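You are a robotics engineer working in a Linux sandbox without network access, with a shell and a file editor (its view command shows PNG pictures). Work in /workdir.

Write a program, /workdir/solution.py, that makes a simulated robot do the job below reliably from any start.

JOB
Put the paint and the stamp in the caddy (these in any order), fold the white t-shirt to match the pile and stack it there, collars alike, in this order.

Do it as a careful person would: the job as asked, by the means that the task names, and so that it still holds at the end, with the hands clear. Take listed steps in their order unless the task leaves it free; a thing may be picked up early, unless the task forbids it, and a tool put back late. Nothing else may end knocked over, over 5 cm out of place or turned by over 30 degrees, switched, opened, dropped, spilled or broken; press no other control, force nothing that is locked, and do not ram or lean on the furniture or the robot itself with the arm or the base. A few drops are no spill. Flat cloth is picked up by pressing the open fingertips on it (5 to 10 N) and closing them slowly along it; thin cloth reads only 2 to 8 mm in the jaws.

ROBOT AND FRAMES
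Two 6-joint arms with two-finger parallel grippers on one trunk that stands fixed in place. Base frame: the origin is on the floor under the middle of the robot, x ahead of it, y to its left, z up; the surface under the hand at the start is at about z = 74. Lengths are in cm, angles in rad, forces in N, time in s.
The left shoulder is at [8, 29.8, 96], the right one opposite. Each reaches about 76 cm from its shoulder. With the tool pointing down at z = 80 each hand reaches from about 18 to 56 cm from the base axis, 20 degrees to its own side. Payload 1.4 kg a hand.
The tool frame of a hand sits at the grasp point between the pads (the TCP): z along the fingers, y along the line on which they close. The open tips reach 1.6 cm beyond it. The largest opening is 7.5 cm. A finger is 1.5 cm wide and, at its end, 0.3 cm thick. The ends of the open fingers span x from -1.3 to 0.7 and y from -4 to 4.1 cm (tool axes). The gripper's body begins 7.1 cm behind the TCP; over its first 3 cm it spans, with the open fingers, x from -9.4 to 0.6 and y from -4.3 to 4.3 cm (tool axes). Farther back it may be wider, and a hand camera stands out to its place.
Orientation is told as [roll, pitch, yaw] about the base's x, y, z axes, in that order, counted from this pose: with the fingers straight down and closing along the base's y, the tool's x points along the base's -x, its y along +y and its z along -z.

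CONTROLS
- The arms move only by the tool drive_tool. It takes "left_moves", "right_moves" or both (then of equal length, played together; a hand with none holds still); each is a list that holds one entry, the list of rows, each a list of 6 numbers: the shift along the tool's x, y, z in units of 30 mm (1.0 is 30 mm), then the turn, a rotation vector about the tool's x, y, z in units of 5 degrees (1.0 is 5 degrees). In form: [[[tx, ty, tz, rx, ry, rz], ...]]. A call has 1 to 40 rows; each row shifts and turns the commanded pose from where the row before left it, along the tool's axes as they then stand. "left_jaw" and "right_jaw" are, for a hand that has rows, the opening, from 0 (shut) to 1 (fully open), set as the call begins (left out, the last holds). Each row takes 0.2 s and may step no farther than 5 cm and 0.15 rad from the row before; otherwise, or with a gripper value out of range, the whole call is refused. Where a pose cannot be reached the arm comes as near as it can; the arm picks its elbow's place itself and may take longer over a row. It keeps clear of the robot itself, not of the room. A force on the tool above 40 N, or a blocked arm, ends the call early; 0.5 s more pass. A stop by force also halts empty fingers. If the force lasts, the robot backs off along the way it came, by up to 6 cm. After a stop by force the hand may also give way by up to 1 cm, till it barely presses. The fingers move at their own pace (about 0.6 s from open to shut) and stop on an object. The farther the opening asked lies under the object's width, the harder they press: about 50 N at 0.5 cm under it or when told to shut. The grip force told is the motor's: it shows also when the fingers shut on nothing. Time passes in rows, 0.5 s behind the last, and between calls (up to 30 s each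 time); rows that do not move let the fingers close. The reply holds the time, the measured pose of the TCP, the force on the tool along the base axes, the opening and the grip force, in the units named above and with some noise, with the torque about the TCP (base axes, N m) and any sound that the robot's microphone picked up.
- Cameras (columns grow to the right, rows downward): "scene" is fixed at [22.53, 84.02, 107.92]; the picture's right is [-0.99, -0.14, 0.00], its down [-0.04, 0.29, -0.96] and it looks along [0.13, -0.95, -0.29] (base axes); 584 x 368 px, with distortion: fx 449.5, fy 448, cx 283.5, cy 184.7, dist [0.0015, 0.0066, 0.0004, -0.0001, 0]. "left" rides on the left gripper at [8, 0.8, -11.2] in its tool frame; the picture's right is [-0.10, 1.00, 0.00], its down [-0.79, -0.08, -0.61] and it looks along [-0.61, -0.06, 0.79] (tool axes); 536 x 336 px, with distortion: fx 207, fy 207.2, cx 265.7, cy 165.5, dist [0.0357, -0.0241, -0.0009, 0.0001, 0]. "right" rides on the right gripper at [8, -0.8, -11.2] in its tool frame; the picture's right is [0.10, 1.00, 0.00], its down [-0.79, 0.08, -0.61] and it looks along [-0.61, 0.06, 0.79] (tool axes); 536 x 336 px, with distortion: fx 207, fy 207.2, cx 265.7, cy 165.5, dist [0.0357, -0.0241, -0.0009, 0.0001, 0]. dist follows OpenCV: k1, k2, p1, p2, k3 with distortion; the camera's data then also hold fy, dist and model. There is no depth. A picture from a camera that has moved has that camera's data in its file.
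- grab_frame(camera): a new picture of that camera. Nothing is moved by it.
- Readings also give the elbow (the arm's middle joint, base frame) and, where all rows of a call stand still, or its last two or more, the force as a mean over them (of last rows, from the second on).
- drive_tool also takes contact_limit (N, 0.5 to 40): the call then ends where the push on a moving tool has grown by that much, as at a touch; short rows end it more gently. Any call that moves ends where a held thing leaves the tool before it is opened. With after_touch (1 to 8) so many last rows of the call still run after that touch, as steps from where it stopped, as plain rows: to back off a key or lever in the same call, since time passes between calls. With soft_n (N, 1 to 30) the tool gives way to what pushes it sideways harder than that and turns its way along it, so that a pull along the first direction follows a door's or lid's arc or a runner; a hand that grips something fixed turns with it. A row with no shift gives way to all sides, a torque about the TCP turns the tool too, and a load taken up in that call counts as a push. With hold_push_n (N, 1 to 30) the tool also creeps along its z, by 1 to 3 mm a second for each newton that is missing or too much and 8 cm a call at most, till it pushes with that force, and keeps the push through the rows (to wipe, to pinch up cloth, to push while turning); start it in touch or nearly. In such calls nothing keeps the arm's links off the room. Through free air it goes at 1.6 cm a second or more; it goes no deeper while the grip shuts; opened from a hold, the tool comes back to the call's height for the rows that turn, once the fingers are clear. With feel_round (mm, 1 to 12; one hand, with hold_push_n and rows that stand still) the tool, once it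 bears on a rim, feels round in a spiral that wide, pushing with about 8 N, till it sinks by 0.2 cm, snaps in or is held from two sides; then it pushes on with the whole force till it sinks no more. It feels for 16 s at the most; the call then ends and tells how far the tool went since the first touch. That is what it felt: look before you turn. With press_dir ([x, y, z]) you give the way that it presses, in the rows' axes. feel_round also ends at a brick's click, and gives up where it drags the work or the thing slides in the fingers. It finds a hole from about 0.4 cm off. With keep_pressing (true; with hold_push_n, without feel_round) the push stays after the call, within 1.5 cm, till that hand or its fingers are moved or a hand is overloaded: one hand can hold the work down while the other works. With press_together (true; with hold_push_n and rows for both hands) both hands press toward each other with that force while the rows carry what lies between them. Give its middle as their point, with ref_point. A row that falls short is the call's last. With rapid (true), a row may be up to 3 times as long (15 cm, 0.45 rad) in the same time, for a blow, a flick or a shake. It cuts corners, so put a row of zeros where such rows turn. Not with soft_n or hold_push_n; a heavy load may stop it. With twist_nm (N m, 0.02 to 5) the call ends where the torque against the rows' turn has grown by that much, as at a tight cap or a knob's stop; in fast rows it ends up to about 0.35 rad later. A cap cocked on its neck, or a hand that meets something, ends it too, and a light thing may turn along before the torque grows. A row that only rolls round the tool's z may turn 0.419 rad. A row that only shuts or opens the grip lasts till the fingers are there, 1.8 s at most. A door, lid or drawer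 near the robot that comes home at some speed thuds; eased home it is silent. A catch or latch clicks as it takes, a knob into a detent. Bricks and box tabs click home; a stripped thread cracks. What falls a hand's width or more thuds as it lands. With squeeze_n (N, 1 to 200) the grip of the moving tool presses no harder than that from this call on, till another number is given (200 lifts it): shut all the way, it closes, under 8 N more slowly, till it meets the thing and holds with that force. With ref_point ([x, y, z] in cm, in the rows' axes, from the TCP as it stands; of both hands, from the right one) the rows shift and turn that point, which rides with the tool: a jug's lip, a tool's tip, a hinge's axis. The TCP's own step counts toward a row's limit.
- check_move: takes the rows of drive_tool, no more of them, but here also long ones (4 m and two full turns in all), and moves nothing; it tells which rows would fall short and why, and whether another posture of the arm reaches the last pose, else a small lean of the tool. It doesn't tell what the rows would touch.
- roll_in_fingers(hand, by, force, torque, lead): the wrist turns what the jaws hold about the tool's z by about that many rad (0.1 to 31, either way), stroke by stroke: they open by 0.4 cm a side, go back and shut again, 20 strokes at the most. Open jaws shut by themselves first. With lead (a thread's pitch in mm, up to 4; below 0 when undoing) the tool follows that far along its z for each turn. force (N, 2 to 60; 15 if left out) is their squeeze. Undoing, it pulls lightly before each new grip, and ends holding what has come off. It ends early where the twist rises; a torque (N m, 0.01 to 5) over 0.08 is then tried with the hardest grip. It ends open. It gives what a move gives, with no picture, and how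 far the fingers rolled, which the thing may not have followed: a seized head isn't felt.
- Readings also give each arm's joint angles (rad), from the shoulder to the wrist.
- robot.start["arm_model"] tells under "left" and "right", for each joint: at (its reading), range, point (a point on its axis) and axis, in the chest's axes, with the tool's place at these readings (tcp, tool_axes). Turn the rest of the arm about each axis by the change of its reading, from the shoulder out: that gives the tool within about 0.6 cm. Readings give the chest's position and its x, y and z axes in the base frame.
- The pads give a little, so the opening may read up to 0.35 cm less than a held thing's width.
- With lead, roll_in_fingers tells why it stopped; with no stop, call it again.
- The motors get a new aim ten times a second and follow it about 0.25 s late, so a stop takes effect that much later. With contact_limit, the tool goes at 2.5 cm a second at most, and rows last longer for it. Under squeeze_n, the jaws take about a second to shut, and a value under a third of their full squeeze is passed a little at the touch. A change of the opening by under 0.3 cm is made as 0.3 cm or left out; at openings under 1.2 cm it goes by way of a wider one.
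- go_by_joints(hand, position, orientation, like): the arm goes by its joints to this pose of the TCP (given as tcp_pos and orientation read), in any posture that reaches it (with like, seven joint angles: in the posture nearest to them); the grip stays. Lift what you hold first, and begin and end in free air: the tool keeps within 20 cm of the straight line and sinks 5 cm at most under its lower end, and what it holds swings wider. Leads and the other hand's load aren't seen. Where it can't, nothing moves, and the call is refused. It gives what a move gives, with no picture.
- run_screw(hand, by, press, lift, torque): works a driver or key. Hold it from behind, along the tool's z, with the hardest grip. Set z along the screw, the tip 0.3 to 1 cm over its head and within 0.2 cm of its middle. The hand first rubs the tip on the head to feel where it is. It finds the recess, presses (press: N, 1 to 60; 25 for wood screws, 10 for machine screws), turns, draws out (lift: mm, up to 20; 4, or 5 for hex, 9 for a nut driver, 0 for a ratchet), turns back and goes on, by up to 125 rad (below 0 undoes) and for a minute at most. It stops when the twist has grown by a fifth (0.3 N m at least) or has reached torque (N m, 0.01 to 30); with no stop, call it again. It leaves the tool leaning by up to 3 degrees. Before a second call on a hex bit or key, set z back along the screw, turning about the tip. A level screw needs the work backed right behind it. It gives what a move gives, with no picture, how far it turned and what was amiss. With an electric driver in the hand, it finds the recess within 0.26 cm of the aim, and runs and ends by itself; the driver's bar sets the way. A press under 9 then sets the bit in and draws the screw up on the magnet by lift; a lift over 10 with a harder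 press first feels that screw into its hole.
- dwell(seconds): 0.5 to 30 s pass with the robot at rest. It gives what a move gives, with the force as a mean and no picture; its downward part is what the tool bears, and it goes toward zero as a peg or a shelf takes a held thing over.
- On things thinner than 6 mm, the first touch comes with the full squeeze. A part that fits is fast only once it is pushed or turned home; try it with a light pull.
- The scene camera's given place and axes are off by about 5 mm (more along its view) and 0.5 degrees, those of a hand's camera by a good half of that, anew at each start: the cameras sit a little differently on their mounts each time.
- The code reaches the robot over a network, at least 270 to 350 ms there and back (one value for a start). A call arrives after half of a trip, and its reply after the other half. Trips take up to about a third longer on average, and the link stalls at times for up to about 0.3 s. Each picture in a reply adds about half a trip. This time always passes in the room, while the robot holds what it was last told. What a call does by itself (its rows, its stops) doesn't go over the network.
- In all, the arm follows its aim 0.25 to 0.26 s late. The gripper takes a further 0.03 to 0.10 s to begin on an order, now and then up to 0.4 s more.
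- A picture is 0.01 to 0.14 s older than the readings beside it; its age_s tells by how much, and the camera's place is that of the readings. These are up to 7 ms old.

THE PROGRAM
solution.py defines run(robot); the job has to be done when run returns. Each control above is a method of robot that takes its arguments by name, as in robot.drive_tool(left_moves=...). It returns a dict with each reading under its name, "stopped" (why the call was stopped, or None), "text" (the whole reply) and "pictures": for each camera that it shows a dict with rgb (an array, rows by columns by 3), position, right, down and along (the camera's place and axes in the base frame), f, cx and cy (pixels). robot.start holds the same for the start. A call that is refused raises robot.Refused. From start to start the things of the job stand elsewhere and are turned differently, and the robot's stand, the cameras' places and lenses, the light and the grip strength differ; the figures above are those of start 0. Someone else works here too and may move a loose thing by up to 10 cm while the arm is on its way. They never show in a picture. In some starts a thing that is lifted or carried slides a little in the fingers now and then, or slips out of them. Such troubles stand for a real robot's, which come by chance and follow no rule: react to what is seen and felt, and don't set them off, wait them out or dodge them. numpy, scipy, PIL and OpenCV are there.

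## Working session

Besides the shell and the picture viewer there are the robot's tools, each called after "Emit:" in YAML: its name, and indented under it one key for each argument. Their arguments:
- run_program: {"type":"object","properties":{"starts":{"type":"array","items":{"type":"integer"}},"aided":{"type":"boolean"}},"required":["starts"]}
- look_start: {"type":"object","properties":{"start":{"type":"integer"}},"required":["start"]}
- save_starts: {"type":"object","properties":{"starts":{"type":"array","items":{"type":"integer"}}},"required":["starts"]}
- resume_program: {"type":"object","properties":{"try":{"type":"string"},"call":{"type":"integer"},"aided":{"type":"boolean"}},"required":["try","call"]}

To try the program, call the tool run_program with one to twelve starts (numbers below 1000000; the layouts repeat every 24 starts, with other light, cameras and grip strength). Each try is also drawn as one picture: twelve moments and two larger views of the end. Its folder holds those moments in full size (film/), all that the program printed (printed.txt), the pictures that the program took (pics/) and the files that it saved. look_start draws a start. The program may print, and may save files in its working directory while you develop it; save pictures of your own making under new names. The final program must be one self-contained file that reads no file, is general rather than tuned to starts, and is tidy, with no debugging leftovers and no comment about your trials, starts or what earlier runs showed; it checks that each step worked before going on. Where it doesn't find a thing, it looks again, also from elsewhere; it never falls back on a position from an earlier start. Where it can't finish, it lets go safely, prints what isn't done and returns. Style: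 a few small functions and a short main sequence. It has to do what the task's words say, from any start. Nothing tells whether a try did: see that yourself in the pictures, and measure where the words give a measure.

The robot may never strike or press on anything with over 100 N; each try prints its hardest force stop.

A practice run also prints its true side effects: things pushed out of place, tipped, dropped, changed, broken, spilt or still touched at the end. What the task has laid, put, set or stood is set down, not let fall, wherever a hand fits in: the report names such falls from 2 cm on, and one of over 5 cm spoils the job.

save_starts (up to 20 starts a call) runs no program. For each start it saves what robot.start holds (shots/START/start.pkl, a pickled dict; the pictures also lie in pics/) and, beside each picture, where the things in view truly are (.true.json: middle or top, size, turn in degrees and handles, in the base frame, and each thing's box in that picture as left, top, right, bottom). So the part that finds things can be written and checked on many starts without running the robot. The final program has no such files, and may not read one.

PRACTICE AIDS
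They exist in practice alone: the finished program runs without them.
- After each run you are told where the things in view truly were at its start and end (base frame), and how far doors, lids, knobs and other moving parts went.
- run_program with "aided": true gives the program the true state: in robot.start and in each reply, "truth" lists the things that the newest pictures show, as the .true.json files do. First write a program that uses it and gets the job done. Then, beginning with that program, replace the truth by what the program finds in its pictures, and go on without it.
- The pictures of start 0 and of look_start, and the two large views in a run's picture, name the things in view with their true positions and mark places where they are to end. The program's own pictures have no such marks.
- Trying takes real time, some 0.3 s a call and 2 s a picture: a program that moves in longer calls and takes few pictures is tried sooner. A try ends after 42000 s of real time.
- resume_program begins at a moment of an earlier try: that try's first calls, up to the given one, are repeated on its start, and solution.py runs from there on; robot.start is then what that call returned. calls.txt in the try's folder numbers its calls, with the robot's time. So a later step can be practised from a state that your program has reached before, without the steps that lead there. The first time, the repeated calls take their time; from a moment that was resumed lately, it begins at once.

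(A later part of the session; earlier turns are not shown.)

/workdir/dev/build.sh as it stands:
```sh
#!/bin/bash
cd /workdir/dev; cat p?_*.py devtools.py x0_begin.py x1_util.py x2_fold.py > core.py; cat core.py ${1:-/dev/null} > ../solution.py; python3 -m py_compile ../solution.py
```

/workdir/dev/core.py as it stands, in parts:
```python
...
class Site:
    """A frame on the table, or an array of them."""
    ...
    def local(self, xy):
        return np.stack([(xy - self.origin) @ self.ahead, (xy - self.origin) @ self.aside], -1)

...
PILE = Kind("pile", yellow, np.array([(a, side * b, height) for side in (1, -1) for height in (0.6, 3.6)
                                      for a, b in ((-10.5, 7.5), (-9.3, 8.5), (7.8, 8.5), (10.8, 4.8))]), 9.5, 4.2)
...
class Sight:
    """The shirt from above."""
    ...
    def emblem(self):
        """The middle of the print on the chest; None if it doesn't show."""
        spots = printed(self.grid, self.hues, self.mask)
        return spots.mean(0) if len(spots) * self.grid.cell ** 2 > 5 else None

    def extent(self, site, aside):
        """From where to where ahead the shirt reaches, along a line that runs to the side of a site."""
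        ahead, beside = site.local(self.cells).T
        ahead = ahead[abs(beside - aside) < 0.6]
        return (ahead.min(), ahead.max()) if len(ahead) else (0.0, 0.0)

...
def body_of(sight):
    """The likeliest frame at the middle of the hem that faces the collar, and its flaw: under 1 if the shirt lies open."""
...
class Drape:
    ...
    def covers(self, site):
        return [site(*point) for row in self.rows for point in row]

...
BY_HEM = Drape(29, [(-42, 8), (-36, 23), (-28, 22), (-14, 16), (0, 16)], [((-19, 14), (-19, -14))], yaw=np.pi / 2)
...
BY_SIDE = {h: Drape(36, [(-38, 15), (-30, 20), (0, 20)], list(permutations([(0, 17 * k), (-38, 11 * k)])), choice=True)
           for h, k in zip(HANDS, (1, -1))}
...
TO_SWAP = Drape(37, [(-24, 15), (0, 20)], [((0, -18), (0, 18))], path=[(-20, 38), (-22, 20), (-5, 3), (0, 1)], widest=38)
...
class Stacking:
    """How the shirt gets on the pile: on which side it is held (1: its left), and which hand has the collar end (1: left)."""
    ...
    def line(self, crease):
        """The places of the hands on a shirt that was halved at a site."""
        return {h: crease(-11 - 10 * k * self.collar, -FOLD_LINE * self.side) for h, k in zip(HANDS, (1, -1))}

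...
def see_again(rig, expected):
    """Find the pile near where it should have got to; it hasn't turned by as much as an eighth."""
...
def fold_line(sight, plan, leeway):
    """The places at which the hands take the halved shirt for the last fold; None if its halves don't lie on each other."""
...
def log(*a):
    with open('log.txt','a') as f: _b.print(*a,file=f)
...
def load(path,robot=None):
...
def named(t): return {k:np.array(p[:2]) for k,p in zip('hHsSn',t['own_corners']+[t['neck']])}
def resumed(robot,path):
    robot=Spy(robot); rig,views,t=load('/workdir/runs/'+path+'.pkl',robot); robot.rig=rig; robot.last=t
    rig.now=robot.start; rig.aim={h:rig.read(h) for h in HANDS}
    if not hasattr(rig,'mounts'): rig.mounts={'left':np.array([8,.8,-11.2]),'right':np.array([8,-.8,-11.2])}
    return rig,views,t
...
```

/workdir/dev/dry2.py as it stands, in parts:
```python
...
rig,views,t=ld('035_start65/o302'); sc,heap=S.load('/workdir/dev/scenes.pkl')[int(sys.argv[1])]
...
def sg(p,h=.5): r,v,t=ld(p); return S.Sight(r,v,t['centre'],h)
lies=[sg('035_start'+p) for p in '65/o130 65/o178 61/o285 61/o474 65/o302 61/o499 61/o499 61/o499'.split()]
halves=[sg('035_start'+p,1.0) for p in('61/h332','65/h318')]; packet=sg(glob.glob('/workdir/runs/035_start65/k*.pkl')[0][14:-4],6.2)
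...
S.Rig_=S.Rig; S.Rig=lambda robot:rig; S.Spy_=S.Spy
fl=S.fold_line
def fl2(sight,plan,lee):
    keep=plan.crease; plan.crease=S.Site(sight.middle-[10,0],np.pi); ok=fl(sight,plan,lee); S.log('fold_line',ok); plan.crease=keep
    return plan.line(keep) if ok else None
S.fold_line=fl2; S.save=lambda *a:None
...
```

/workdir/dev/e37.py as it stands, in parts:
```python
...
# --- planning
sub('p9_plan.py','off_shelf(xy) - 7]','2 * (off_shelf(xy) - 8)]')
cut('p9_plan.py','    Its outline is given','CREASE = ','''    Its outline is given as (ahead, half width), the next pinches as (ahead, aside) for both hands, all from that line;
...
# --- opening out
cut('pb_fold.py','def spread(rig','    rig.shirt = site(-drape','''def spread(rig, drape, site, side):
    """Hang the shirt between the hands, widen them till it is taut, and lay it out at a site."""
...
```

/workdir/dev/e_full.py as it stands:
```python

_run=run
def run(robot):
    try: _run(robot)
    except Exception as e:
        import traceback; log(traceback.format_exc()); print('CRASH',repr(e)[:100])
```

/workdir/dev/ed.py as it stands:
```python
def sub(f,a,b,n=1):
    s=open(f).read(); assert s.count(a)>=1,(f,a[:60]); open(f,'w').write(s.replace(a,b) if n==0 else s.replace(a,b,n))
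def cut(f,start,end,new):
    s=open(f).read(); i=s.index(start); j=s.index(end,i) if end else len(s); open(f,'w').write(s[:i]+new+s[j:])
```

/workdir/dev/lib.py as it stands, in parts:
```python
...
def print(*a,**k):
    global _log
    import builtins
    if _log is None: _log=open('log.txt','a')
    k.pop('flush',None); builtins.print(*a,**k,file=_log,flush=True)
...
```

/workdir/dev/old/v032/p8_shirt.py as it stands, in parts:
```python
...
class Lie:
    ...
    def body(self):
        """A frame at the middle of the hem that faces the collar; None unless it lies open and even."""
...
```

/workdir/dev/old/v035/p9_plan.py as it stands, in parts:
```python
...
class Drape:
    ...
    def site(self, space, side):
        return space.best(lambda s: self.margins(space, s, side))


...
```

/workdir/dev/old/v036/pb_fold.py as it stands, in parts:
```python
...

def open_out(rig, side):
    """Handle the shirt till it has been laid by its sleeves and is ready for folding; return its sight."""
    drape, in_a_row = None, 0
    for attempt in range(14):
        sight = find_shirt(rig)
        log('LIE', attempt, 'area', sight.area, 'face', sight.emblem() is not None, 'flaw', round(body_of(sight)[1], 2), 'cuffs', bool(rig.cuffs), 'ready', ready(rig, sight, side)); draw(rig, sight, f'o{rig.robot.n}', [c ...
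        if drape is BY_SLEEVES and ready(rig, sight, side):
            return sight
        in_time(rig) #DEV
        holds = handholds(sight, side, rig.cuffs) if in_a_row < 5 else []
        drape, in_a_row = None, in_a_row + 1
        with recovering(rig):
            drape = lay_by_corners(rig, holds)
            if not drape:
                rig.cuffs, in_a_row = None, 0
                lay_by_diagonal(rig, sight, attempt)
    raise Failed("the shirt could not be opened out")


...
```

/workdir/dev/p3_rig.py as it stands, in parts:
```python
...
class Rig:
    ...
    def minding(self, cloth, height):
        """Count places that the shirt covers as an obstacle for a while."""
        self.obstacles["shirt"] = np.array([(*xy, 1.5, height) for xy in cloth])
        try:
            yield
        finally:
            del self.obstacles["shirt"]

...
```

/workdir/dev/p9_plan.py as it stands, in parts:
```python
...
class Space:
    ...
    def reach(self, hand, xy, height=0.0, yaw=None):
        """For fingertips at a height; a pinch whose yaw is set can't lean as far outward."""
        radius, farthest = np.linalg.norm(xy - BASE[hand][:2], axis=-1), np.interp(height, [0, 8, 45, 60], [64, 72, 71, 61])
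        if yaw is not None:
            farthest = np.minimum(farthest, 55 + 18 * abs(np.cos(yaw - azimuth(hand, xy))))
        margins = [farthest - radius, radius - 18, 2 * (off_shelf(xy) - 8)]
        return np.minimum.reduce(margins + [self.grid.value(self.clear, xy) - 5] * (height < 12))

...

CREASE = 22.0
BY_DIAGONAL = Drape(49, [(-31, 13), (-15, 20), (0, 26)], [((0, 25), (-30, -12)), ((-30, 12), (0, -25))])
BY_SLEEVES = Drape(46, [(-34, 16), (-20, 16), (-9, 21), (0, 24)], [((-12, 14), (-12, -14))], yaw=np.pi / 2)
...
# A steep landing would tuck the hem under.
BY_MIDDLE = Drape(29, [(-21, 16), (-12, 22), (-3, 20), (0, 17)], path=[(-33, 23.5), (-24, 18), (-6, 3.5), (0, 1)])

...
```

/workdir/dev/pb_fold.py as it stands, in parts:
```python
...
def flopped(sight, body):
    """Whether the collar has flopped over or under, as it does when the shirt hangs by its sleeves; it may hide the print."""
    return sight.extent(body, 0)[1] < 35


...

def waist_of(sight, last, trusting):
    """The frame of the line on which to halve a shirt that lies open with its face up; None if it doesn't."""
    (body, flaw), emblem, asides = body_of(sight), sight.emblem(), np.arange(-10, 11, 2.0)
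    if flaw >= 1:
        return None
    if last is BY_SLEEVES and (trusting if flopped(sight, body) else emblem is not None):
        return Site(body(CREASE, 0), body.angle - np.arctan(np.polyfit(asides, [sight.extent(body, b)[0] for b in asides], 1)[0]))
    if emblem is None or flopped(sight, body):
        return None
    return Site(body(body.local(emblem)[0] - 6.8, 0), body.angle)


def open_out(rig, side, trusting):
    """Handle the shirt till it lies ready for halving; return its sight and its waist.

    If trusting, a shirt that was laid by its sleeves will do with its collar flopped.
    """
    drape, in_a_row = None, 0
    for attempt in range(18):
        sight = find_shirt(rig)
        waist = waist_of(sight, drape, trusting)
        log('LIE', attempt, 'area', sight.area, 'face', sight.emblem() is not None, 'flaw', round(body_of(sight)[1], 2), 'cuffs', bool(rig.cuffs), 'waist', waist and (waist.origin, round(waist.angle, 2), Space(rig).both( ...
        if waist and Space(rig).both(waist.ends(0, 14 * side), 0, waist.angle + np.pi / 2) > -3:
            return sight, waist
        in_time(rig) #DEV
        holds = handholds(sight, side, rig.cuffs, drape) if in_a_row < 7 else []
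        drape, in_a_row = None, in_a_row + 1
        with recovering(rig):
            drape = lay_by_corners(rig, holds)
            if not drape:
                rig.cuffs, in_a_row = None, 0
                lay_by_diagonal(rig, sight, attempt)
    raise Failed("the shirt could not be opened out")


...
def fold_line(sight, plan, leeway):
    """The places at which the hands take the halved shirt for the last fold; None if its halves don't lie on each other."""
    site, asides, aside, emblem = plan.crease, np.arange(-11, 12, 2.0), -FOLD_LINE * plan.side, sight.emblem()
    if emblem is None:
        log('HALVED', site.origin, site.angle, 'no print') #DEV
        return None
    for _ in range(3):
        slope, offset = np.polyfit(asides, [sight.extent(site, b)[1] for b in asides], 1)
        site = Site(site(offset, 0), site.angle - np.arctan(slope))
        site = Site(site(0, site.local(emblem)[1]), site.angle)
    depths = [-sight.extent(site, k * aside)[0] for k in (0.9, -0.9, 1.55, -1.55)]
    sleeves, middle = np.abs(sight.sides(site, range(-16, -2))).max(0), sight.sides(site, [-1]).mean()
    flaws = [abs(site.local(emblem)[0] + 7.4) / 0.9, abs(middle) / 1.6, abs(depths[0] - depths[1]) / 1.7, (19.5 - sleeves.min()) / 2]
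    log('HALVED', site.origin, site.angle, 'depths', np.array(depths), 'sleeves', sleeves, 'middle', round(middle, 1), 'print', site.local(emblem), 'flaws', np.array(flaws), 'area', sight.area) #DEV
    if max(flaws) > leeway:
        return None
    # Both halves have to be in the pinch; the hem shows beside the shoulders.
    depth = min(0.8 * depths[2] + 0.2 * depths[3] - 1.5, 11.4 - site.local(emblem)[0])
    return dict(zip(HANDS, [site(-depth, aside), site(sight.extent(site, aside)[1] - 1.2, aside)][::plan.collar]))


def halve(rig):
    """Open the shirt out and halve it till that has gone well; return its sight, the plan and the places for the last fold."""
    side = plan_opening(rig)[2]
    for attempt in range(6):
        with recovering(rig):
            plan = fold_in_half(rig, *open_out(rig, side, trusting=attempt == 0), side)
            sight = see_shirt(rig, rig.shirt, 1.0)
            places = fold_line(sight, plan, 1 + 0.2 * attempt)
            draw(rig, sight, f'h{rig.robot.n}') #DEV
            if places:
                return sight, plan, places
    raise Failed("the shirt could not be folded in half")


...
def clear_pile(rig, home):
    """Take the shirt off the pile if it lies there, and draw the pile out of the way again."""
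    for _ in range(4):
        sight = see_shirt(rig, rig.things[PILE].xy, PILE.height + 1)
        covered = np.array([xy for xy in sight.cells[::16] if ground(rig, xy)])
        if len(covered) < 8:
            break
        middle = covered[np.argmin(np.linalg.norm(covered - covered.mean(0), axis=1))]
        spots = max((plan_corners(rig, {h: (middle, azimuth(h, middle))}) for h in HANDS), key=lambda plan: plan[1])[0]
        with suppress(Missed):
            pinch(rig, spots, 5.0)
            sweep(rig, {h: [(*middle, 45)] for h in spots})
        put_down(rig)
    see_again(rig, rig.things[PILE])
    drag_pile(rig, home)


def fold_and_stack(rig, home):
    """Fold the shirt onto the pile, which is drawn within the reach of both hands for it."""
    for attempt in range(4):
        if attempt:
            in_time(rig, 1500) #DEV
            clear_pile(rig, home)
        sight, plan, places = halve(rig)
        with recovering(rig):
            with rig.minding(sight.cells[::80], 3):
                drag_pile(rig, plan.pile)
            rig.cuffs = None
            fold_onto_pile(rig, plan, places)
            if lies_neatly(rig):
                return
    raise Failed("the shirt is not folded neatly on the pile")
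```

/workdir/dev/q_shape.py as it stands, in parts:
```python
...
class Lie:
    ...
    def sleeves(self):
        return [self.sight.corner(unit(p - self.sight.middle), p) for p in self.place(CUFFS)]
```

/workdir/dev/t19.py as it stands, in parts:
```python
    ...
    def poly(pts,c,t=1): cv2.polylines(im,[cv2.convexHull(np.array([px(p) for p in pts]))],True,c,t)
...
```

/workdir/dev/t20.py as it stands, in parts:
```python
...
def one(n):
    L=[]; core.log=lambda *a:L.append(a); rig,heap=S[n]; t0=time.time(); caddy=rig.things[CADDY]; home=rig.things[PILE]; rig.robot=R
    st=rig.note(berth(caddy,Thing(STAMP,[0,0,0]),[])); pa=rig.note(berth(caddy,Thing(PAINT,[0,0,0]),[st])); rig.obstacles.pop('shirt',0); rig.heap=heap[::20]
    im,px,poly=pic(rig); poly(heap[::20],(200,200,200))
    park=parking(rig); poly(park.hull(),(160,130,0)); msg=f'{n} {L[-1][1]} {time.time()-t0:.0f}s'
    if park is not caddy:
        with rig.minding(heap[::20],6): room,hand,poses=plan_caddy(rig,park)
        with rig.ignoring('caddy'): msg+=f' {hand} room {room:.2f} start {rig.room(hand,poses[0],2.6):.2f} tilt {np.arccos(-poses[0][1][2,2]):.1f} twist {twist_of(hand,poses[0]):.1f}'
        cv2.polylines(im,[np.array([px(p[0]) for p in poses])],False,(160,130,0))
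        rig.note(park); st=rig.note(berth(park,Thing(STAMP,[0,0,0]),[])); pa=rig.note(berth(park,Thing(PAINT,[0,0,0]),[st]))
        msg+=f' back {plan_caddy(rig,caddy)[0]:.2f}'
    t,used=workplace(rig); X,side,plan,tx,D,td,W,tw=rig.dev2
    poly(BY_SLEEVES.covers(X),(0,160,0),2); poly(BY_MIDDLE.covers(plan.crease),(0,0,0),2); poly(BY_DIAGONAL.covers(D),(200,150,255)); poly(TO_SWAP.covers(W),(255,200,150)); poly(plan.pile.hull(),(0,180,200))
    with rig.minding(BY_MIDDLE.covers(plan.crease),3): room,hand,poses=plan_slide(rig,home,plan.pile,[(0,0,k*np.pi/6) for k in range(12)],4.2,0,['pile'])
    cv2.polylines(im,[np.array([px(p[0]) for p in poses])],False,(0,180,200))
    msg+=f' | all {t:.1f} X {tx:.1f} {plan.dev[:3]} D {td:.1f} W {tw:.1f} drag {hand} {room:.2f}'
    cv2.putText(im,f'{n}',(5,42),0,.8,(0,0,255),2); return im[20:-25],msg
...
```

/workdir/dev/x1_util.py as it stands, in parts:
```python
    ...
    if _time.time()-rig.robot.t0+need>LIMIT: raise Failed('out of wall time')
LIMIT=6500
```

```bash
cd /workdir/dev; grep -n "rig.travel" p?_*.py | grep -E "if |return |= rig" ; python3 - <<'E'
from ed import *
sub('t20.py','X,side,plan,tx,D,td,W,tw=rig.dev2','X,side,plan,tx,D,td,W,tw,Hm,th,SL,tl,SR,tr=rig.dev2')
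sub('t20.py',"poly(TO_SWAP.covers(W),(255,200,150));","poly(BY_HEM.covers(Hm),(0,0,255)); poly(BY_SIDE['left'].covers(SL),(255,200,150)); poly(BY_SIDE['right'].covers(SR),(255,50,0));")
sub('t20.py',"W {tw:.1f} drag","W {tw:.1f} H {th:.1f} side {tl:.1f} {tr:.1f} crease {plan.crease.origin} {plan.crease.angle:.1f} drag")
E
time python3 t20.py | cut -c1-330
```

```text
0 [((18.7), ([37.86, 33.63])), ((13.7), ([54., 52.])), ((139.6), ([ 28., -60.]))] 11s left room 0.30 start -0.08 tilt 0.3 twist -0.2 back 0.42 | all 12.6 X 1.1 [2.7 1.9 4.5] D 0.4 W 3.4 H 1.8 side 6.0 3.5 crease [26. 20.] 3.1 drag right 0.80
1 [((39.5), ([46.12, 12.64])), ((25.3), ([58., 50.])), ((41.7), ([ 32., -74.]))] 12s left room 0.27 start -0.09 tilt 0.6 twist -0.5 back 0.27 | all 23.1 X 1.4 [6.2 2.4 3. ] D 0.7 W 7.2 H 4.0 side 6.5 6.5 crease [32. 20.] 3.1 drag right 0.20
2 [((22.0), ([42.45, 23.51])), ((14.5), ([54., 50.])), ((66.0), ([ 30., -70.]))] 12s left room 0.56 start -0.08 tilt 0.3 twist 0.1 back 0.56 | all 13.1 X 1.0 [3.7 2.3 4.3] D 0.3 W 3.4 H 1.2 side 4.2 3.4 crease [26. 20.] 3.1 drag right 0.66
3 [((52.9), ([60.94, -6.85])), ((34.9), ([64., 24.])), ((32.9), ([ 50., -64.]))] 11s right room 0.15 start -0.11 tilt 0.6 twist -1.1 back 0.15 | all 30.2 X 4.3 [5.  7.  3.6] D 2.0 W 5.5 H 4.9 side 6.1 11.9 crease [36.  4.] 2.4 drag right 0.29
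4 [((32.2), ([55.89, 10.38])), ((15.0), ([58., 48.])), ((65.6), ([ 30., -58.]))] 12s left room 0.30 start -0.04 tilt 0.3 twist 1.3 back 0.32 | all 13.3 X 1.1 [3.4 2.3 4.2] D 0.3 W 3.4 H 1.3 side 5.1 3.5 crease [26. 20.] 3.1 drag right 0.31
5 [((65.9), ([ 50.45, -20.54])), ((36.1), ([64., 24.])), ((33.9), ([ 46., -68.]))] 12s right room 0.12 start -0.12 tilt 0.6 twist -1.0 back 0.46 | all 32.0 X 3.5 [6.4 7.1 0.7] D 2.0 W 5.5 H 4.9 side 6.2 11.8 crease [34.  2.] 2.4 drag right 0.32
6 [((18.2), ([30.87, 17.02])), ((14.9), ([56., 50.])), ((16.2), ([ 62., -42.]))] 12s left room 0.19 start -0.12 tilt 0.2 twist 1.0 back 0.12 | all 12.9 X 0.7 [4.9 1.3 3.7] D 0.3 W 3.4 H 1.1 side 3.5 3.4 crease [28. 18.] 3.1 drag right 0.67
7 [((61.5), ([ 65.74, -27.8 ])), ((242.1), ([64., 20.])), ((43.1), ([ 50., -64.]))] 12s right room 0.11 start -0.11 tilt 0.6 twist 0.9 back 0.11 | all 41.1 X 6.3 [ 4.3 11.3  1.3] D 3.2 W 6.8 H 5.2 side 9.4 17.7 crease [ 44. -10.] 3.1 drag right 0.14
8 [((21.8), ([50.36, 13.98])), ((15.7), ([24., 54.])), ((38.4), ([ 28., -74.]))] 12s left room 0.47 start -0.10 tilt 0.4 twist -1.0 back 0.20 | all 12.6 X 0.6 [5.4 0.7 5.4] D 0.3 W 3.4 H 1.1 side 3.5 3.4 crease [32. 28.] 2.8 drag right 0.68
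9 [((21.9), ([53.83, 13.  ])), ((14.3), ([54., 50.])), ((65.4), ([ 32., -72.]))] 12s left room 0.39 start -0.09 tilt 0.3 twist 1.5 back 0.40 | all 12.7 X 0.6 [5.  1.  3.3] D 0.3 W 3.4 H 1.1 side 3.5 3.4 crease [30. 16.] 3.1 drag right 0.58
10 [((21.3), ([54.01, 16.88])), ((13.7), ([56., 50.])), ((163.0), ([ 60., -44.]))] 12s left room 0.13 start -0.08 tilt 0.5 twist -0.7 back 0.13 | all 12.1 X 0.6 [3.8 1.6 4.1] D 0.3 W 3.4 H 1.1 side 3.9 3.4 crease [28. 20.] 3.1 drag right 0.60
11 [((20.4), ([37.88, 18.49])), ((14.6), ([60., 44.])), ((59.1), ([ 28., -72.]))] 12s left room 0.20 start -0.06 tilt 0.3 twist 0.2 back 0.20 | all 12.4 X 0.6 [4.6 1.3 4.6] D 0.3 W 3.4 H 1.1 side 3.5 3.5 crease [28. 18.] 3.1 drag right 0.66
12 [((13.8), ([42.65, 38.76])), ((13.3), ([26., 56.])), ((248.6), ([ 34., -56.]))] 12s left room 0.21 start -0.08 tilt 0.3 twist -0.4 back 0.29 | all 11.8 X 1.2 [2.6 0.6 6.6] D 0.8 W 3.4 H 2.1 side 6.6 3.5 crease [34. 26.] 2.8 drag right 0.71
13 [((22.8), ([47.22, 16.65])), ((14.6), ([56., 50.])), ((15.3), ([ 58., -46.]))] 12s left room 0.53 start -0.09 tilt 0.4 twist 0.5 back 0.23 | all 12.9 X 0.6 [5.3 1.2 4.8] D 0.3 W 3.4 H 1.1 side 3.4 3.4 crease [28. 18.] 3.1 drag right 0.48
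14 [((19.3), ([47.25, 24.86])), ((14.2), ([54., 52.])), ((41.9), ([ 62., -40.]))] 11s left room 0.39 start -0.06 tilt 0.3 twist 0.2 back 0.17 | all 12.9 X 0.6 [5.  1.3 3.8] D 0.3 W 3.4 H 1.1 side 3.5 3.4 crease [28. 18.] 3.1 drag right 0.75
15 [((22.3), ([48.5 , 21.15])), ((16.7), ([54., 52.])), ((68.3), ([ 36., -72.]))] 12s left room 0.40 start -0.05 tilt 0.2 twist -1.1 back 0.50 | all 15.3 X 1.0 [4.6 2.1 4.1] D 0.4 W 4.2 H 1.6 side 4.7 4.7 crease [28. 20.] 3.1 drag right 0.12
16 [((17.2), ([37.48, 33.78])), ((13.4), ([54., 52.])), ((154.6), ([ 26., -70.]))] 12s left room 0.29 start -0.08 tilt 0.3 twist 0.0 back 0.21 | all 12.3 X 0.6 [3.9 1.6 3.9] D 0.3 W 3.4 H 1.1 side 3.8 3.4 crease [28. 20.] 3.1 drag right 0.77
17 [((17.8), ([23.4 , 14.81])), ((16.6), ([54., 50.])), ((25.2), ([ 24., -62.]))] 11s left room 0.01 start -0.17 tilt 0.1 twist 1.0 back 0.02 | all 12.9 X 0.9 [3.7 2.2 4.8] D 0.3 W 3.4 H 1.2 side 4.4 3.4 crease [26. 20.] 3.1 drag right 0.74
18 [((39.0), ([41.56, 23.87])), ((15.7), ([26., 56.])), ((41.9), ([ 36., -48.]))] 11s left room 0.53 start -0.06 tilt 0.4 twist -1.4 back 0.55 | all 13.4 X 1.5 [2.9 0.7 5.4] D 1.0 W 3.4 H 2.8 side 7.2 4.2 crease [32. 28.] 2.8 drag right 0.54
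19 [((34.1), ([43.46, 32.59])), ((17.2), ([52., 54.])), ((124.7), ([ 52., -48.]))] 11s left room 0.52 start -0.10 tilt 0.5 twist -1.2 back 0.51 | all 16.0 X 1.9 [1.9 1.8 4.2] D 1.2 W 4.2 H 3.6 side 8.1 5.5 crease [28. 20.] 3.1 drag right 0.79
20 [((15.6), ([32.45, 29.2 ])), ((13.3), ([26., 54.])), ((108.1), ([ 58., -40.]))] 11s left room 0.14 start -0.11 tilt 0.1 twist -0.3 back 0.14 | all 11.9 X 0.6 [3.2 1.5 4.4] D 0.5 W 3.4 H 1.2 side 5.6 3.4 crease [28. 20.] 3.1 drag right 0.13
21 [((82.3), ([ 58.93, -25.86])), ((198.4), ([64., 20.])), ((53.0), ([ 40., -72.]))] 12s right room 0.49 start -0.07 tilt 0.3 twist 0.8 back 0.53 | all 50.8 X 5.7 [ 7.9 16.4  0.2] D 3.6 W 7.3 H 5.0 side 9.0 19.0 crease [36.  0.] 2.4 drag right 0.37
22 [((59.2), ([42.21, -7.1 ])), ((37.3), ([64., 24.])), ((37.0), ([ 48., -64.]))] 11s right room 0.01 start -0.10 tilt 0.3 twist -1.3 back 0.32 | all 32.1 X 3.2 [6.4 7.8 1.4] D 2.0 W 5.5 H 4.9 side 6.2 11.8 crease [36.  4.] 2.4 drag right 0.42
23 [((25.9), ([54.02, 14.4 ])), ((16.8), ([58., 46.])), ((31.6), ([ 40., -70.]))] 11s left room 0.14 start -0.06 tilt 0.2 twist 1.4 back 0.12 | all 14.8 X 0.8 [4.6 1.4 4.9] D 0.4 W 4.4 H 1.7 side 5.1 4.9 crease [30. 18.] 3.1 drag right 0.67
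real	3m54.759s
user	7m42.848s
sys	0m1.336s
```

View /workdir/dev/v.png

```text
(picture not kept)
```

```bash
cd /workdir/dev; python3 - <<'E'
from ed import *
sub('p9_plan.py','np.interp(height, [0, 8, 45, 60], [64, 72, 71, 61])','np.interp(height, [0, 8, 23, 45, 60], [64, 72, 74, 71, 61])')
sub('p9_plan.py','path=[(-33, 23.5), (-24, 18),','path=[(-31.5, 23.5), (-23.5, 18),')
sub('pb_fold.py','''            with rig.minding(sight.cells[::80], 3):
''','''            see_again(rig, rig.things[PILE])
            with rig.minding(sight.cells[::80], 3):
''')
sub('x1_util.py','LIMIT=6500','LIMIT=10500')
E
./build.sh e_full.py && python3 dry2.py 16 | tail -5; grep -v "^#" /tmp/dry_start0/log.txt | cut -c1-200 | grep -v TRUTH | head -60; grep -c "OUT OF" /tmp/dry_start0/log.txt; python3 t20.py 3 5 7 21 22 1 | cut -d'|' -f2
```

```text
Not done (fold_and_stack): the shirt could not be opened out
125.15032362937927
plan_slide (np.float64(0.23), np.float64(0.38), 'left', array([36.94, 29.62, 77.47]), array([ 0.2 ,  0.  , -0.98]), array([52.97, 49.92, 77.47]), array([52.97, 49.92, 77.47]))
plan_slide (np.float64(-2.62), np.float64(-0.65), 'right', array([34.7 , 29.58, 77.27]), array([ 0.72,  0.01, -0.7 ]), array([ 64.54, -49.66,  77.27]), array([ 24.33, -65.25,  77.27]))
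parking [(np.float64(16.5), array([37.48, 33.78])), (np.float64(13.2), array([52., 54.])), (np.float64(148.9), array([ 26., -70.]))]
plan_slide (np.float64(0.23), np.float64(0.38), 'left', array([36.94, 29.62, 77.47]), array([ 0.2 ,  0.  , -0.98]), array([52.97, 49.92, 77.47]), array([52.97, 49.92, 77.47]))
LIE 0 area 336.4375 face False flaw inf cuffs False waist None
LENGTH 67.82206299882503
spread [30. -4.] 3.14 -1
gap 47.0 47.000550207528704
gap 50.5 50.50054478449162
gap 54.0 54.0005396904952
gap 57.5 57.500573614285834
LIE 1 area 820.375 face True flaw 4.28 cuffs False waist None
   hold [] [50.03  8.3 ] [ 43.61 -21.97] 0.23
   tight 4.4
spread [24. 10.] 3.14 -1
gap 30.945096785619526 30.945454934842527
gap 34.445096785619526 34.445434755426376
gap 37.945096785619526 37.945497029873664
gap 41.445096785619526 41.44547650000517
gap 44.945096785619526 44.94545583611652
gap 48.445096785619526 48.44543562988024
gap 51.945096785619526 51.94541569769736
gap 55.445096785619526 55.44539590891506
LIE 2 area 1064.5 face False flaw 0.33 cuffs False waist None
   hold ['BY_HEM'] [38.72 14.75] [ 37.99 -13.88] 0.23
   tight 1.1
spread [26.  0.] 3.14 -1
gap 27.0 27.0001769908857
gap 30.5 30.500130849573132
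gap 34.0 34.00022334187641
gap 37.5 37.50017685783883
gap 41.0 41.000132468079535
gap 44.5 44.500089636872914
gap 48.0 48.00004765328436
gap 51.5 51.50000587227082
gap 55.0 54.99996421320955
LIE 3 area 987.0 face True flaw 3.11 cuffs False waist None
   hold ['BY_SLEEVES'] [29.87 24.22] [ 57.03 -11.19] 0.12
   tight 0.6
spread [66.  0.] 0.0 1
gap 44.0 44.000588291449425
gap 47.5 47.500918130534004
gap 51.0 51.00126093931345
gap 54.5 54.501588318158795
LIE 4 area 1121.5625 face True flaw 0.41 cuffs False waist (array([56.57, -1.06]), np.float64(0.07), np.float64(5.259735715696387))
PLAN side 1 held -1 collar 1 pile [ 40. -14.] crease [28. 22.] 3.316125578789226 [  3.8   4.4   5.8   1.  612. ]
HALVED [33.53  2.9 ] 3.483837897209184 depths [31.54 35.31 -0.   29.71] sleeves [20.56  7.21] middle -6.3 print [-14.99   0.  ] flaws [8.44 3.97 2.22 6.15] area 799.0
fold_line None
LIE 0 area 1169.5625 face True flaw 0.29 cuffs True waist None
   hold ['BY_SLEEVES'] [67.08 22.01] [ 65.48 -23.17] 0.11
   tight 0.6
spread [66.  0.] 0.0 1
gap 44.0 44.00058829144945
gap 47.5 47.500918130534046
gap 51.0 51.00126093931349
gap 54.5 54.501588318158845
LIE 1 area 1169.5625 face True flaw 0.29 cuffs False waist None
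   hold ['BY_HEM'] [38.28 14.18] [ 35.72 -13.  ] 0.19
   tight 1.1
spread [26.  0.] 3.14 -1
0
 all 26.8 X 4.3 [4.6 3.4 1.6] D 2.0 W 5.5 H 4.9 side 6.0 11.7 crease [38.  2.] 2.4 drag right 0.35
 all 29.2 X 3.5 [6.8 4.2 1. ] D 2.0 W 5.5 H 4.9 side 6.0 11.6 crease [38.  4.] 2.4 drag right 0.27
 all 37.3 X 6.3 [3.9 8.1 1.4] D 3.2 W 6.8 H 5.2 side 9.1 17.6 crease [38.  0.] 2.4 drag right 0.14
 all 43.1 X 5.7 [8.  8.8 0.2] D 3.6 W 7.3 H 5.0 side 8.7 18.9 crease [38.  0.] 2.4 drag right 0.20
 all 29.1 X 3.2 [6.4 4.2 0.2] D 2.0 W 5.5 H 4.9 side 6.0 11.6 crease [36.  2.] 2.4 drag right 0.44
 all 22.6 X 1.4 [6.1 2.1 3.6] D 0.7 W 7.2 H 4.0 side 6.5 6.5 crease [32. 20.] 3.1 drag right 0.20
```

```bash
cd /workdir/dev; cat > t42.py <<'E'
from core import *
import core,glob,sys
for f in sorted(sum([glob.glob('/workdir/runs/'+g+'/h*.pkl') for g in sys.argv[1:]],[])):
    rig,views,t=load(f); sight=Sight(rig,views,rig.shirt,1.0)
    L=[l for l in open(f.rsplit('/',1)[0]+'/log.txt') if l.startswith(('HALVED','TRUTH h'))]
    k=[i for i,l in enumerate(L) if l.startswith('TRUTH '+f.split('/')[-1][:-4]+' ')][0]; w=L[k-1].replace('[',' ').replace(']',' ').split()
    plan=Stacking(-1,1); plan.crease=Site([float(w[1]),float(w[2])],float(w[3])); out=[]; core.log=lambda *a:out.append(a)
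    pl=fold_line(sight,plan,9); a=out[0]; site=Site(a[1],a[2])
    print(f[-12:-4],*a[3:-2],pl and 'pinch %.1f'%site.local(pl['left'])[0],t and {k:np.round(site.local(p),1).tolist() for k,p in named(t).items() if k in 'hHn'})
E
python3 t42.py '03[56]*' | cut -c1-260
python3 - <<'E'
from ed import *
sub('dry2.py',"return plan.line(keep) if ok else None","N2.append(1); return plan.line(keep) if len(N2)>1 else None")
sub('dry2.py',"fl=S.fold_line","fl=S.fold_line; N2=[]")
sub('dry2.py',"61/o499 61/o499 61/o499","61/o499 61/o310 61/o499 61/o310")
E
python3 dry2.py 16 | tail -3;  grep -v "^#" /tmp/dry_start0/log.txt | cut -c1-200 | grep -v -E "TRUTH|gap|plan_slide" | tail -42
```

```text
t48/h210 depths [24.39 24.1  23.66 24.06] sleeves [15.72 23.04] middle 1.3 print [-5.64 -0.  ] flaws [1.96 0.8  0.17 1.89] pinch -17.0 {'h': [-24.1, -15.0], 'H': [-23.4, 11.5], 'n': [-17.8, -0.4]}
t48/h328 depths [22.61 22.52 21.82 22.24] sleeves [21.88 18.39] middle -1.7 print [-5.85 -0.  ] flaws [1.72 1.08 0.05 0.55] pinch -17.3 {'h': [-22.7, -16.3], 'H': [-21.1, 10.3], 'n': [-19.3, -0.1]}
t49/h346 depths [19.94 19.5  17.9  17.6 ] sleeves [21.16 19.67] middle -1.0 print [-7.24 -0.  ] flaws [ 0.17  0.64  0.26 -0.09] pinch -16.3 {'h': [-18.6, -17.1], 'H': [-16.2, 14.1], 'n': [-20.5, -0.7]}
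t49/h450 depths [19.84 19.86 18.1  18.11] sleeves [21.76 19.8 ] middle -0.0 print [-7.51  0.  ] flaws [ 0.12  0.01  0.01 -0.15] pinch -16.6 {'h': [-18.9, -16.8], 'H': [-17.9, 15.7], 'n': [-20.5, -0.5]}
t52/h299 depths [23.18 23.13 22.37 22.7 ] sleeves [19.85 21.88] middle 0.2 print [-5.94  0.  ] flaws [ 1.62  0.1   0.03 -0.17] pinch -17.3 {'h': [-23.0, -15.4], 'H': [-21.5, 14.4], 'n': [-19.0, -0.3]}
t56/h218 depths [21.35 20.26 10.63 15.98] sleeves [15.06 12.5 ] middle 0.6 print [-6.76 -0.  ] flaws [0.71 0.39 0.64 3.5 ] pinch -10.2 {'h': [-9.0, -1.9], 'H': [-21.2, 11.4], 'n': [-20.4, -1.9]}
t56/h314 depths [20.24 18.98 20.52 16.14] sleeves [20.95 18.97] middle -0.3 print [-6.82 -0.  ] flaws [0.65 0.17 0.74 0.26] pinch -18.1 {'h': [-12.0, -17.2], 'H': [-20.8, 12.9], 'n': [-20.1, 0.3]}
t57/h241 depths [20.71  8.33 20.44  1.32] sleeves [11.2  21.65] middle 2.1 print [-7.05  0.  ] flaws [0.39 1.31 7.29 4.15] pinch -15.1 {'h': [-16.2, 1.4], 'H': [-18.2, 19.2], 'n': [-20.1, 2.9]}
t57/h344 depths [21.21 20.93 21.37 18.76] sleeves [21.57 20.91] middle -1.0 print [-7.44 -0.  ] flaws [ 0.04  0.63  0.16 -0.71] pinch -18.8 {'h': [-18.2, -17.4], 'H': [-22.1, 13.4], 'n': [-21.4, 1.5]}
t58/h290 depths [19.83 18.56 20.29 16.7 ] sleeves [20.98 19.62] middle 0.1 print [-6.78 -0.  ] flaws [ 0.69  0.06  0.75 -0.06] pinch -18.1 {'h': [-15.7, -17.7], 'H': [-20.1, 13.1], 'n': [-19.7, 1.3]}
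t60/h265 depths [21.26 22.1  21.01 22.15] sleeves [20.08 21.04] middle -0.1 print [-6.  0.] flaws [ 1.56  0.07  0.49 -0.29] pinch -17.4 {'h': [-22.5, -16.4], 'H': [-20.9, 14.9], 'n': [-19.1, 1.9]}
t60/h375 depths [23.69 23.79 23.42 23.82] sleeves [19.86 19.8 ] middle 1.1 print [-5.76 -0.  ] flaws [ 1.82  0.71  0.06 -0.15] pinch -17.2 {'h': [-24.6, -15.8], 'H': [-23.4, 14.4], 'n': [-19.4, 1.8]}
t61/h332 depths [23.3  23.64 22.55 22.9 ] sleeves [20.21 19.36] middle 0.6 print [-6.44 -0.  ] flaws [1.07 0.36 0.2  0.07] pinch -17.8 {'h': [-22.8, -14.3], 'H': [-22.0, 15.2], 'n': [-18.7, 0.8]}
t61/h517 depths [21.19 21.12 20.4  19.14] sleeves [19.96 20.84] middle -0.4 print [-7.64  0.  ] flaws [ 0.27  0.27  0.04 -0.23] pinch -18.6 {'h': [-18.8, -15.8], 'H': [-21.1, 14.7], 'n': [-21.5, 1.4]}
t65/h318 depths [21.36 22.25 19.97 21.36] sleeves [21.06 20.91] middle -0.1 print [-7.78 -0.  ] flaws [ 0.42  0.04  0.52 -0.71] pinch -18.8 {'h': [-21.6, -14.7], 'H': [-18.1, 13.7], 'n': [-21.6, -1.3]}
t75/h273 depths [19.2  19.29 17.75 17.02] sleeves [20.58 19.54] middle -0.3 print [-6.32  0.  ] flaws [ 1.2   0.19  0.05 -0.02] pinch -16.1 {'h': [-13.0, -18.8], 'H': [-16.9, 12.1], 'n': [-19.7, -1.8]}
t75/h324 depths [20.79 21.41 18.98 18.44] sleeves [21.02 20.01] middle 0.5 print [-7.81 -0.  ] flaws [ 0.46  0.3   0.37 -0.25] pinch -17.4 {'h': [-14.4, -16.4], 'H': [-17.1, 12.9], 'n': [-21.6, -2.2]}
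t76/h222 depths [21.57 20.93 21.15 18.82] sleeves [21.57 21.34] middle -0.6 print [-7.38  0.  ] flaws [ 0.02  0.35  0.38 -0.92] pinch -18.8 {'h': [-18.9, -16.7], 'H': [-21.3, 13.9], 'n': [-21.4, 1.3]}
t76/h267 depths [20.7  20.49 20.27 20.17] sleeves [21.39 20.98] middle 1.3 print [-6.06 -0.  ] flaws [ 1.49  0.8   0.12 -0.74] pinch -17.5 {'h': [-20.7, -16.2], 'H': [-20.7, 14.9], 'n': [-8.3, 0.5]}
t77/h309 depths [19.45 18.74 19.27 15.91] sleeves [20.6  20.06] middle -1.1 print [-6.22  0.  ] flaws [ 1.31  0.67  0.42 -0.28] pinch -17.1 {'h': [-15.3, -18.4], 'H': [-18.5, 12.9], 'n': [-19.3, -1.6]}
Not done (fold_and_stack): the shirt could not be opened out
137.52917408943176
   hold ['BY_SLEEVES'] [29.87 24.22] [ 57.03 -11.19] 0.12
   tight 0.6
spread [66.  0.] 0.0 1
LIE 8 area 1121.5625 face True flaw 0.41 cuffs False waist None
   hold ['BY_HEM'] [34.92 12.9 ] [ 37.06 -15.84] 0.23
   tight 1.1
spread [26.  0.] 3.14 -1
LIE 9 area 1169.5625 face True flaw 0.29 cuffs False waist None
   hold ['BY_SLEEVES'] [67.14 22.07] [ 65.47 -23.15] 0.1
   tight 0.6
spread [66.  0.] 0.0 1
LIE 10 area 1295.3125 face True flaw 0.7 cuffs False waist (array([50.7 ,  2.14]), np.float64(3.06), np.float64(-21.162235508324663))
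   hold ['BY_HEM'] [ 70.25 -12.83] [71.59 14.82] -0.83
   hold ['BY_HEM'] [71.59 14.82] [ 70.25 -12.83] 0.1
   tight 1.1
spread [26.  0.] 3.14 -1
LIE 11 area 1169.5625 face True flaw 0.29 cuffs False waist None
   hold ['BY_SLEEVES'] [67.14 22.07] [ 65.47 -23.15] 0.1
   tight 0.6
spread [66.  0.] 0.0 1
LIE 12 area 1295.3125 face True flaw 0.7 cuffs False waist (array([50.7 ,  2.14]), np.float64(3.06), np.float64(-21.162235508324663))
LENGTH 59.33169871485634
spread [30. -4.] 3.14 -1
LIE 13 area 336.4375 face False flaw inf cuffs False waist None
LENGTH 67.82206299882495
spread [30. -4.] 3.14 -1
LIE 14 area 820.375 face True flaw 4.28 cuffs False waist None
   hold [] [50.03  8.3 ] [ 43.61 -21.97] 0.23
   tight 4.4
spread [24. 10.] 3.14 -1
LIE 15 area 1064.5 face False flaw 0.33 cuffs False waist None
   hold ['BY_HEM'] [38.72 14.75] [ 37.99 -13.88] 0.23
   tight 1.1
spread [26.  0.] 3.14 -1
LIE 16 area 987.0 face True flaw 3.11 cuffs False waist None
   hold ['BY_SLEEVES'] [29.87 24.22] [ 57.03 -11.19] 0.12
   tight 0.6
spread [66.  0.] 0.0 1
LIE 17 area 1121.5625 face True flaw 0.41 cuffs False waist None
   hold ['BY_HEM'] [34.92 12.9 ] [ 37.06 -15.84] 0.23
   tight 1.1
spread [26.  0.] 3.14 -1
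```

```bash
cd /workdir; grep -n -A16 "^def fold_in_half" runs/035_start61/solution.py | cut -c1-170; grep -n "CREASE\b.*=" runs/035_start61/solution.py | head -3; cd dev; cat > t43.py <<'E'
from core import *
import glob,re
for f in sorted(glob.glob('/workdir/runs/03[56]*/h*.pkl')):
    d=f.rsplit('/',1)[0]; n=int(re.findall(r'\d+',f)[-1]); os_=sorted(int(re.findall(r'\d+',g)[-1]) for g in glob.glob(d+'/o*.pkl')); m=max(k for k in os_ if k<n)
    rig,views,t=load(f'{d}/o{m}.pkl'); s=Sight(rig,views,t['centre'],0.5); body,fl=body_of(s); e=s.emblem()
    L=[l for l in open(d+'/log.txt') if l.startswith('#') and m<int(l[1:].split()[0])<n and 'grip' in l and 'pinch' in l]
    P=[np.array([float(x) for x in g.split()]) for g in re.findall(r'\| [lr] \[([^]]*)\]',L[0])]
    print(f[-12:-4],'top %.0f'%s.extent(body,0)[1],'print',e is not None and body.local(e),'tcp',[body.local(p[:2]) for p in P])
E
python3 t43.py
```

```text
1695:def fold_in_half(rig, sight, body):
1696-    """Pinch a ridge across the open shirt and lay it down with the chest on top; return the plan for the rest."""
1697-    across, space = Site(body(CREASE, 0), body.angle + np.pi / 2), Space(rig)
1698-    low, high = sight.extent(across, 1.5)
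1699-    ends = {facing: dict(zip(HANDS, [across(high - 1.3, 0), across(low + 1.3, 0)][::facing])) for facing in (1, -1)}
1700-    side = -max(ends, key=lambda facing: space.both(ends[facing], 0, across.angle))
1701-    plan = plan_stacking(rig, side)
1702-    log('PLAN side', side, 'held', plan.side, 'collar', plan.collar, 'pile', plan.pile.xy, 'crease', plan.crease.origin, plan.crease.angle, plan.dev) #DEV
1703-    pinch(rig, plan_line(rig, ends[-side], plan.crease.ends(0, 14 * side), across.angle)[0], 3.6)
1704-    half = side * lift_line(rig, ends[-side], 0.6, [(0, 13), (0, 25)])
1705-    rig.shirt = plan.crease(-11, 0)
1706-    lay(rig, plan.crease, half, BY_MIDDLE.path[:1], lean=0.1, hold=3)
1707-    lay(rig, plan.crease, half, BY_MIDDLE.path[1:], lean=0.1, step=2.5)
1708-    let_go(rig, HANDS, 2.4)
1709-    return plan
1710-
1711-
1360:CREASE = 21.7
t48/h210 top 38 print [26.51  1.2 ] tcp [array([22.27, 12.78]), array([ 22.12, -14.12])]
t48/h328 top 41 print [27.82  0.14] tcp [array([21.63, 14.69]), array([ 21.6 , -13.98])]
t49/h346 top 32 print [26.88 -0.14] tcp [array([21.38, 14.15]), array([ 20.88, -15.03])]
t49/h450 top 32 print [26.68 -0.25] tcp [array([21.59, 14.73]), array([ 21.17, -15.45])]
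t52/h299 top 39 print [27.26 -0.01] tcp [array([21.37, 14.77]), array([ 21.43, -14.76])]
t56/h218 top 39 print [26.91 -0.45] tcp [array([ 21.4 , -15.28]), array([21.97, 14.05])]
t56/h314 top 32 print [26.73  0.27] tcp [array([21.63, 14.27]), array([ 21.58, -15.52])]
t57/h241 top 37 print [26.18  0.02] tcp [array([ 21.4 , -15.07]), array([21.95, 14.02])]
t57/h344 top 33 print [26.87 -0.12] tcp [array([20.8 , 14.26]), array([ 21.57, -15.17])]
t58/h290 top 34 print [27.6   0.22] tcp [array([21.38, 14.17]), array([ 21.37, -14.92])]
t60/h265 top 37 print [26.63 -0.43] tcp [array([ 22.16, -13.98]), array([21.66, 15.32])]
t60/h375 top 39 print [25.95  0.84] tcp [array([22.23, 12.89]), array([ 21.4 , -14.48])]
t61/h332 top 40 print [27.87  1.11] tcp [array([ 21.61, -13.67]), array([21.42, 14.56])]
t61/h517 top 34 print [28.17  0.03] tcp [array([21.31, 14.1 ]), array([ 21.41, -15.13])]
t65/h318 top 33 print [27.59 -1.15] tcp [array([21.68, 15.12]), array([ 21.13, -15.24])]
t75/h273 top 36 print [28.79  0.07] tcp [array([21.16, 15.76]), array([ 21.63, -15.21])]
t75/h324 top 33 print [27.64 -0.56] tcp [array([21.03, 14.76]), array([ 21.46, -14.76])]
t76/h222 top 31 print [26.47  0.04] tcp [array([21.67, 14.09]), array([ 21.18, -15.2 ])]
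t76/h267 top 30 print [25.89 -0.37] tcp [array([21.47, 15.47]), array([ 21.83, -15.74])]
t77/h309 top 39 print [28.44 -0.48] tcp [array([21.71, 15.65]), array([ 21.47, -15.41])]
```

```bash
cd /workdir/dev; python3 - <<'E'
from ed import *
cut('pb_fold.py','def waist_of(','    drape, in_a_row = None, 0','''def waist_of(sight):
    """The frame of the line on which to halve a shirt that lies open with its face up; None if it doesn't."""
    (body, flaw), emblem = body_of(sight), sight.emblem()
    if flaw >= 1 or emblem is None or flopped(sight, body):
        return None
    # The hem may be turned over and the chest wrinkled, so both the hem and the print count.
    return Site(body(1.3 + 0.7 * body.local(emblem)[0], 0), body.angle)


def open_out(rig, side):
    """Handle the shirt till it lies ready for halving; return its sight and its waist."""
''')
sub('pb_fold.py','waist_of(sight, drape, trusting)','waist_of(sight)')
sub('pb_fold.py','open_out(rig, side, trusting=attempt == 0)','open_out(rig, side)')
sub('p9_plan.py','CREASE = 22.0\n','')
sub('pb_fold.py','''    flaws = [abs(site.local(emblem)[0] + 7.4) / 0.9, abs(middle) / 1.6, abs(depths[0] - depths[1]) / 1.7, (19.5 - sleeves.min()) / 2]
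''','''    flaws = [abs(site.local(emblem)[0] + 7.3), (max(depths) - 21) / 1.6, abs(depths[0] - depths[1]) / 1.7, abs(middle) / 1.7,
             (19.5 - sleeves.min()) / 2]
''')
sub('dry2.py',"65/o130 65/o178 61/o285 61/o474 65/o302 61/o499 61/o310 61/o499 61/o310'.split()]","65/o130 65/o178 61/o285 61/o474 65/o302'.split()]+[sg('036_start85/o322')]")
E
grep -n CREASE p?_*.py; ./build.sh e_full.py && python3 dry2.py 16 | tail -3;  grep -v "^#" /tmp/dry_start0/log.txt | cut -c1-200 | grep -v -E "TRUTH|gap|plan_slide|hold|tight|spread" | tail -22; grep -c "OUT OF" /tmp/dry_start0/log.txt
```

```text
121.45094013214111
   stop -0.009428456463083778 False [40.14 30.   78.6 ]
   stop -0.009428456463083778 False [40.14 30.   78.6 ]
   stop -0.009428456463084179 False [40.14 30.   78.6 ]
   stop -0.009428456463083778 False [40.14 30.   78.6 ]
LIE 0 area 336.4375 face False flaw inf cuffs False waist None
LENGTH 67.82206299882503
LIE 1 area 820.375 face True flaw 4.28 cuffs False waist None
LIE 2 area 1064.5 face False flaw 0.33 cuffs False waist None
LIE 3 area 987.0 face True flaw 3.11 cuffs False waist None
LIE 4 area 1121.5625 face True flaw 0.41 cuffs False waist None
LIE 5 area 1362.5 face True flaw 0.42 cuffs False waist (array([ 44.88, -10.36]), np.float64(0.01), np.float64(6.769170761108398))
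PLAN side 1 held -1 collar 1 pile [ 40. -14.] crease [28. 22.] 3.316125578789226 [  3.8   4.5   5.8   1.  606. ]
HALVED [33.53  2.9 ] 3.483837897209184 depths [31.54 35.31 -0.   29.71] sleeves [20.56  7.21] middle -6.3 print [-14.99   0.  ] flaws [7.69 8.95 2.22 3.73 6.15] area 799.0
fold_line None
fold pinch 0.11250446965972292
FILM ([[33.8, 13.2, 75.2], [35.9, -16.2, 74.2], [63.1, -16.9, 77.6], [67.2, 21.8, 75.0]], [58.9, -2.6, 74.2], 78.3)
PACKET [-13.07  10.36 -10.68   8.06] size [23.43 18.74] out [1.53 2.16 0.02 0.49] print [-0.3  -3.05] area 415.9375 fill 0.9470548257629491 pile [ 40. -14.] 0.23225321439966926
FILM ([[33.8, 13.2, 75.2], [35.9, -16.2, 74.2], [63.1, -16.9, 77.6], [67.2, 21.8, 75.0]], [58.9, -2.6, 74.2], 78.3)
push 1.04 right [38.8  -3.3  76.65] [ 0.07 -0.29 -0.96] stroke [ 0.72 -7.97] shift [  2.83 -31.5 ] turn 0.0
push 1.13 right [ 39.51 -11.27  76.65] [ 0.07 -0.29 -0.96] stroke [ 0.72 -7.97] shift [  2.11 -23.53] turn 0.0
push 1.3 right [ 40.23 -19.24  76.65] [ 0.07 -0.29 -0.96] stroke [ 0.72 -7.97] shift [  1.4  -15.57] turn 0.0
push 1.79 right [ 40.95 -27.21  76.65] [ 0.07 -0.29 -0.96] stroke [ 0.68 -7.6 ] shift [ 0.68 -7.6 ] turn 0.0
0
```

```bash
cd /workdir/dev; mkdir -p old/v037; cp p?_*.py x1_util.py old/v037/
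```

```text
(no output)
```

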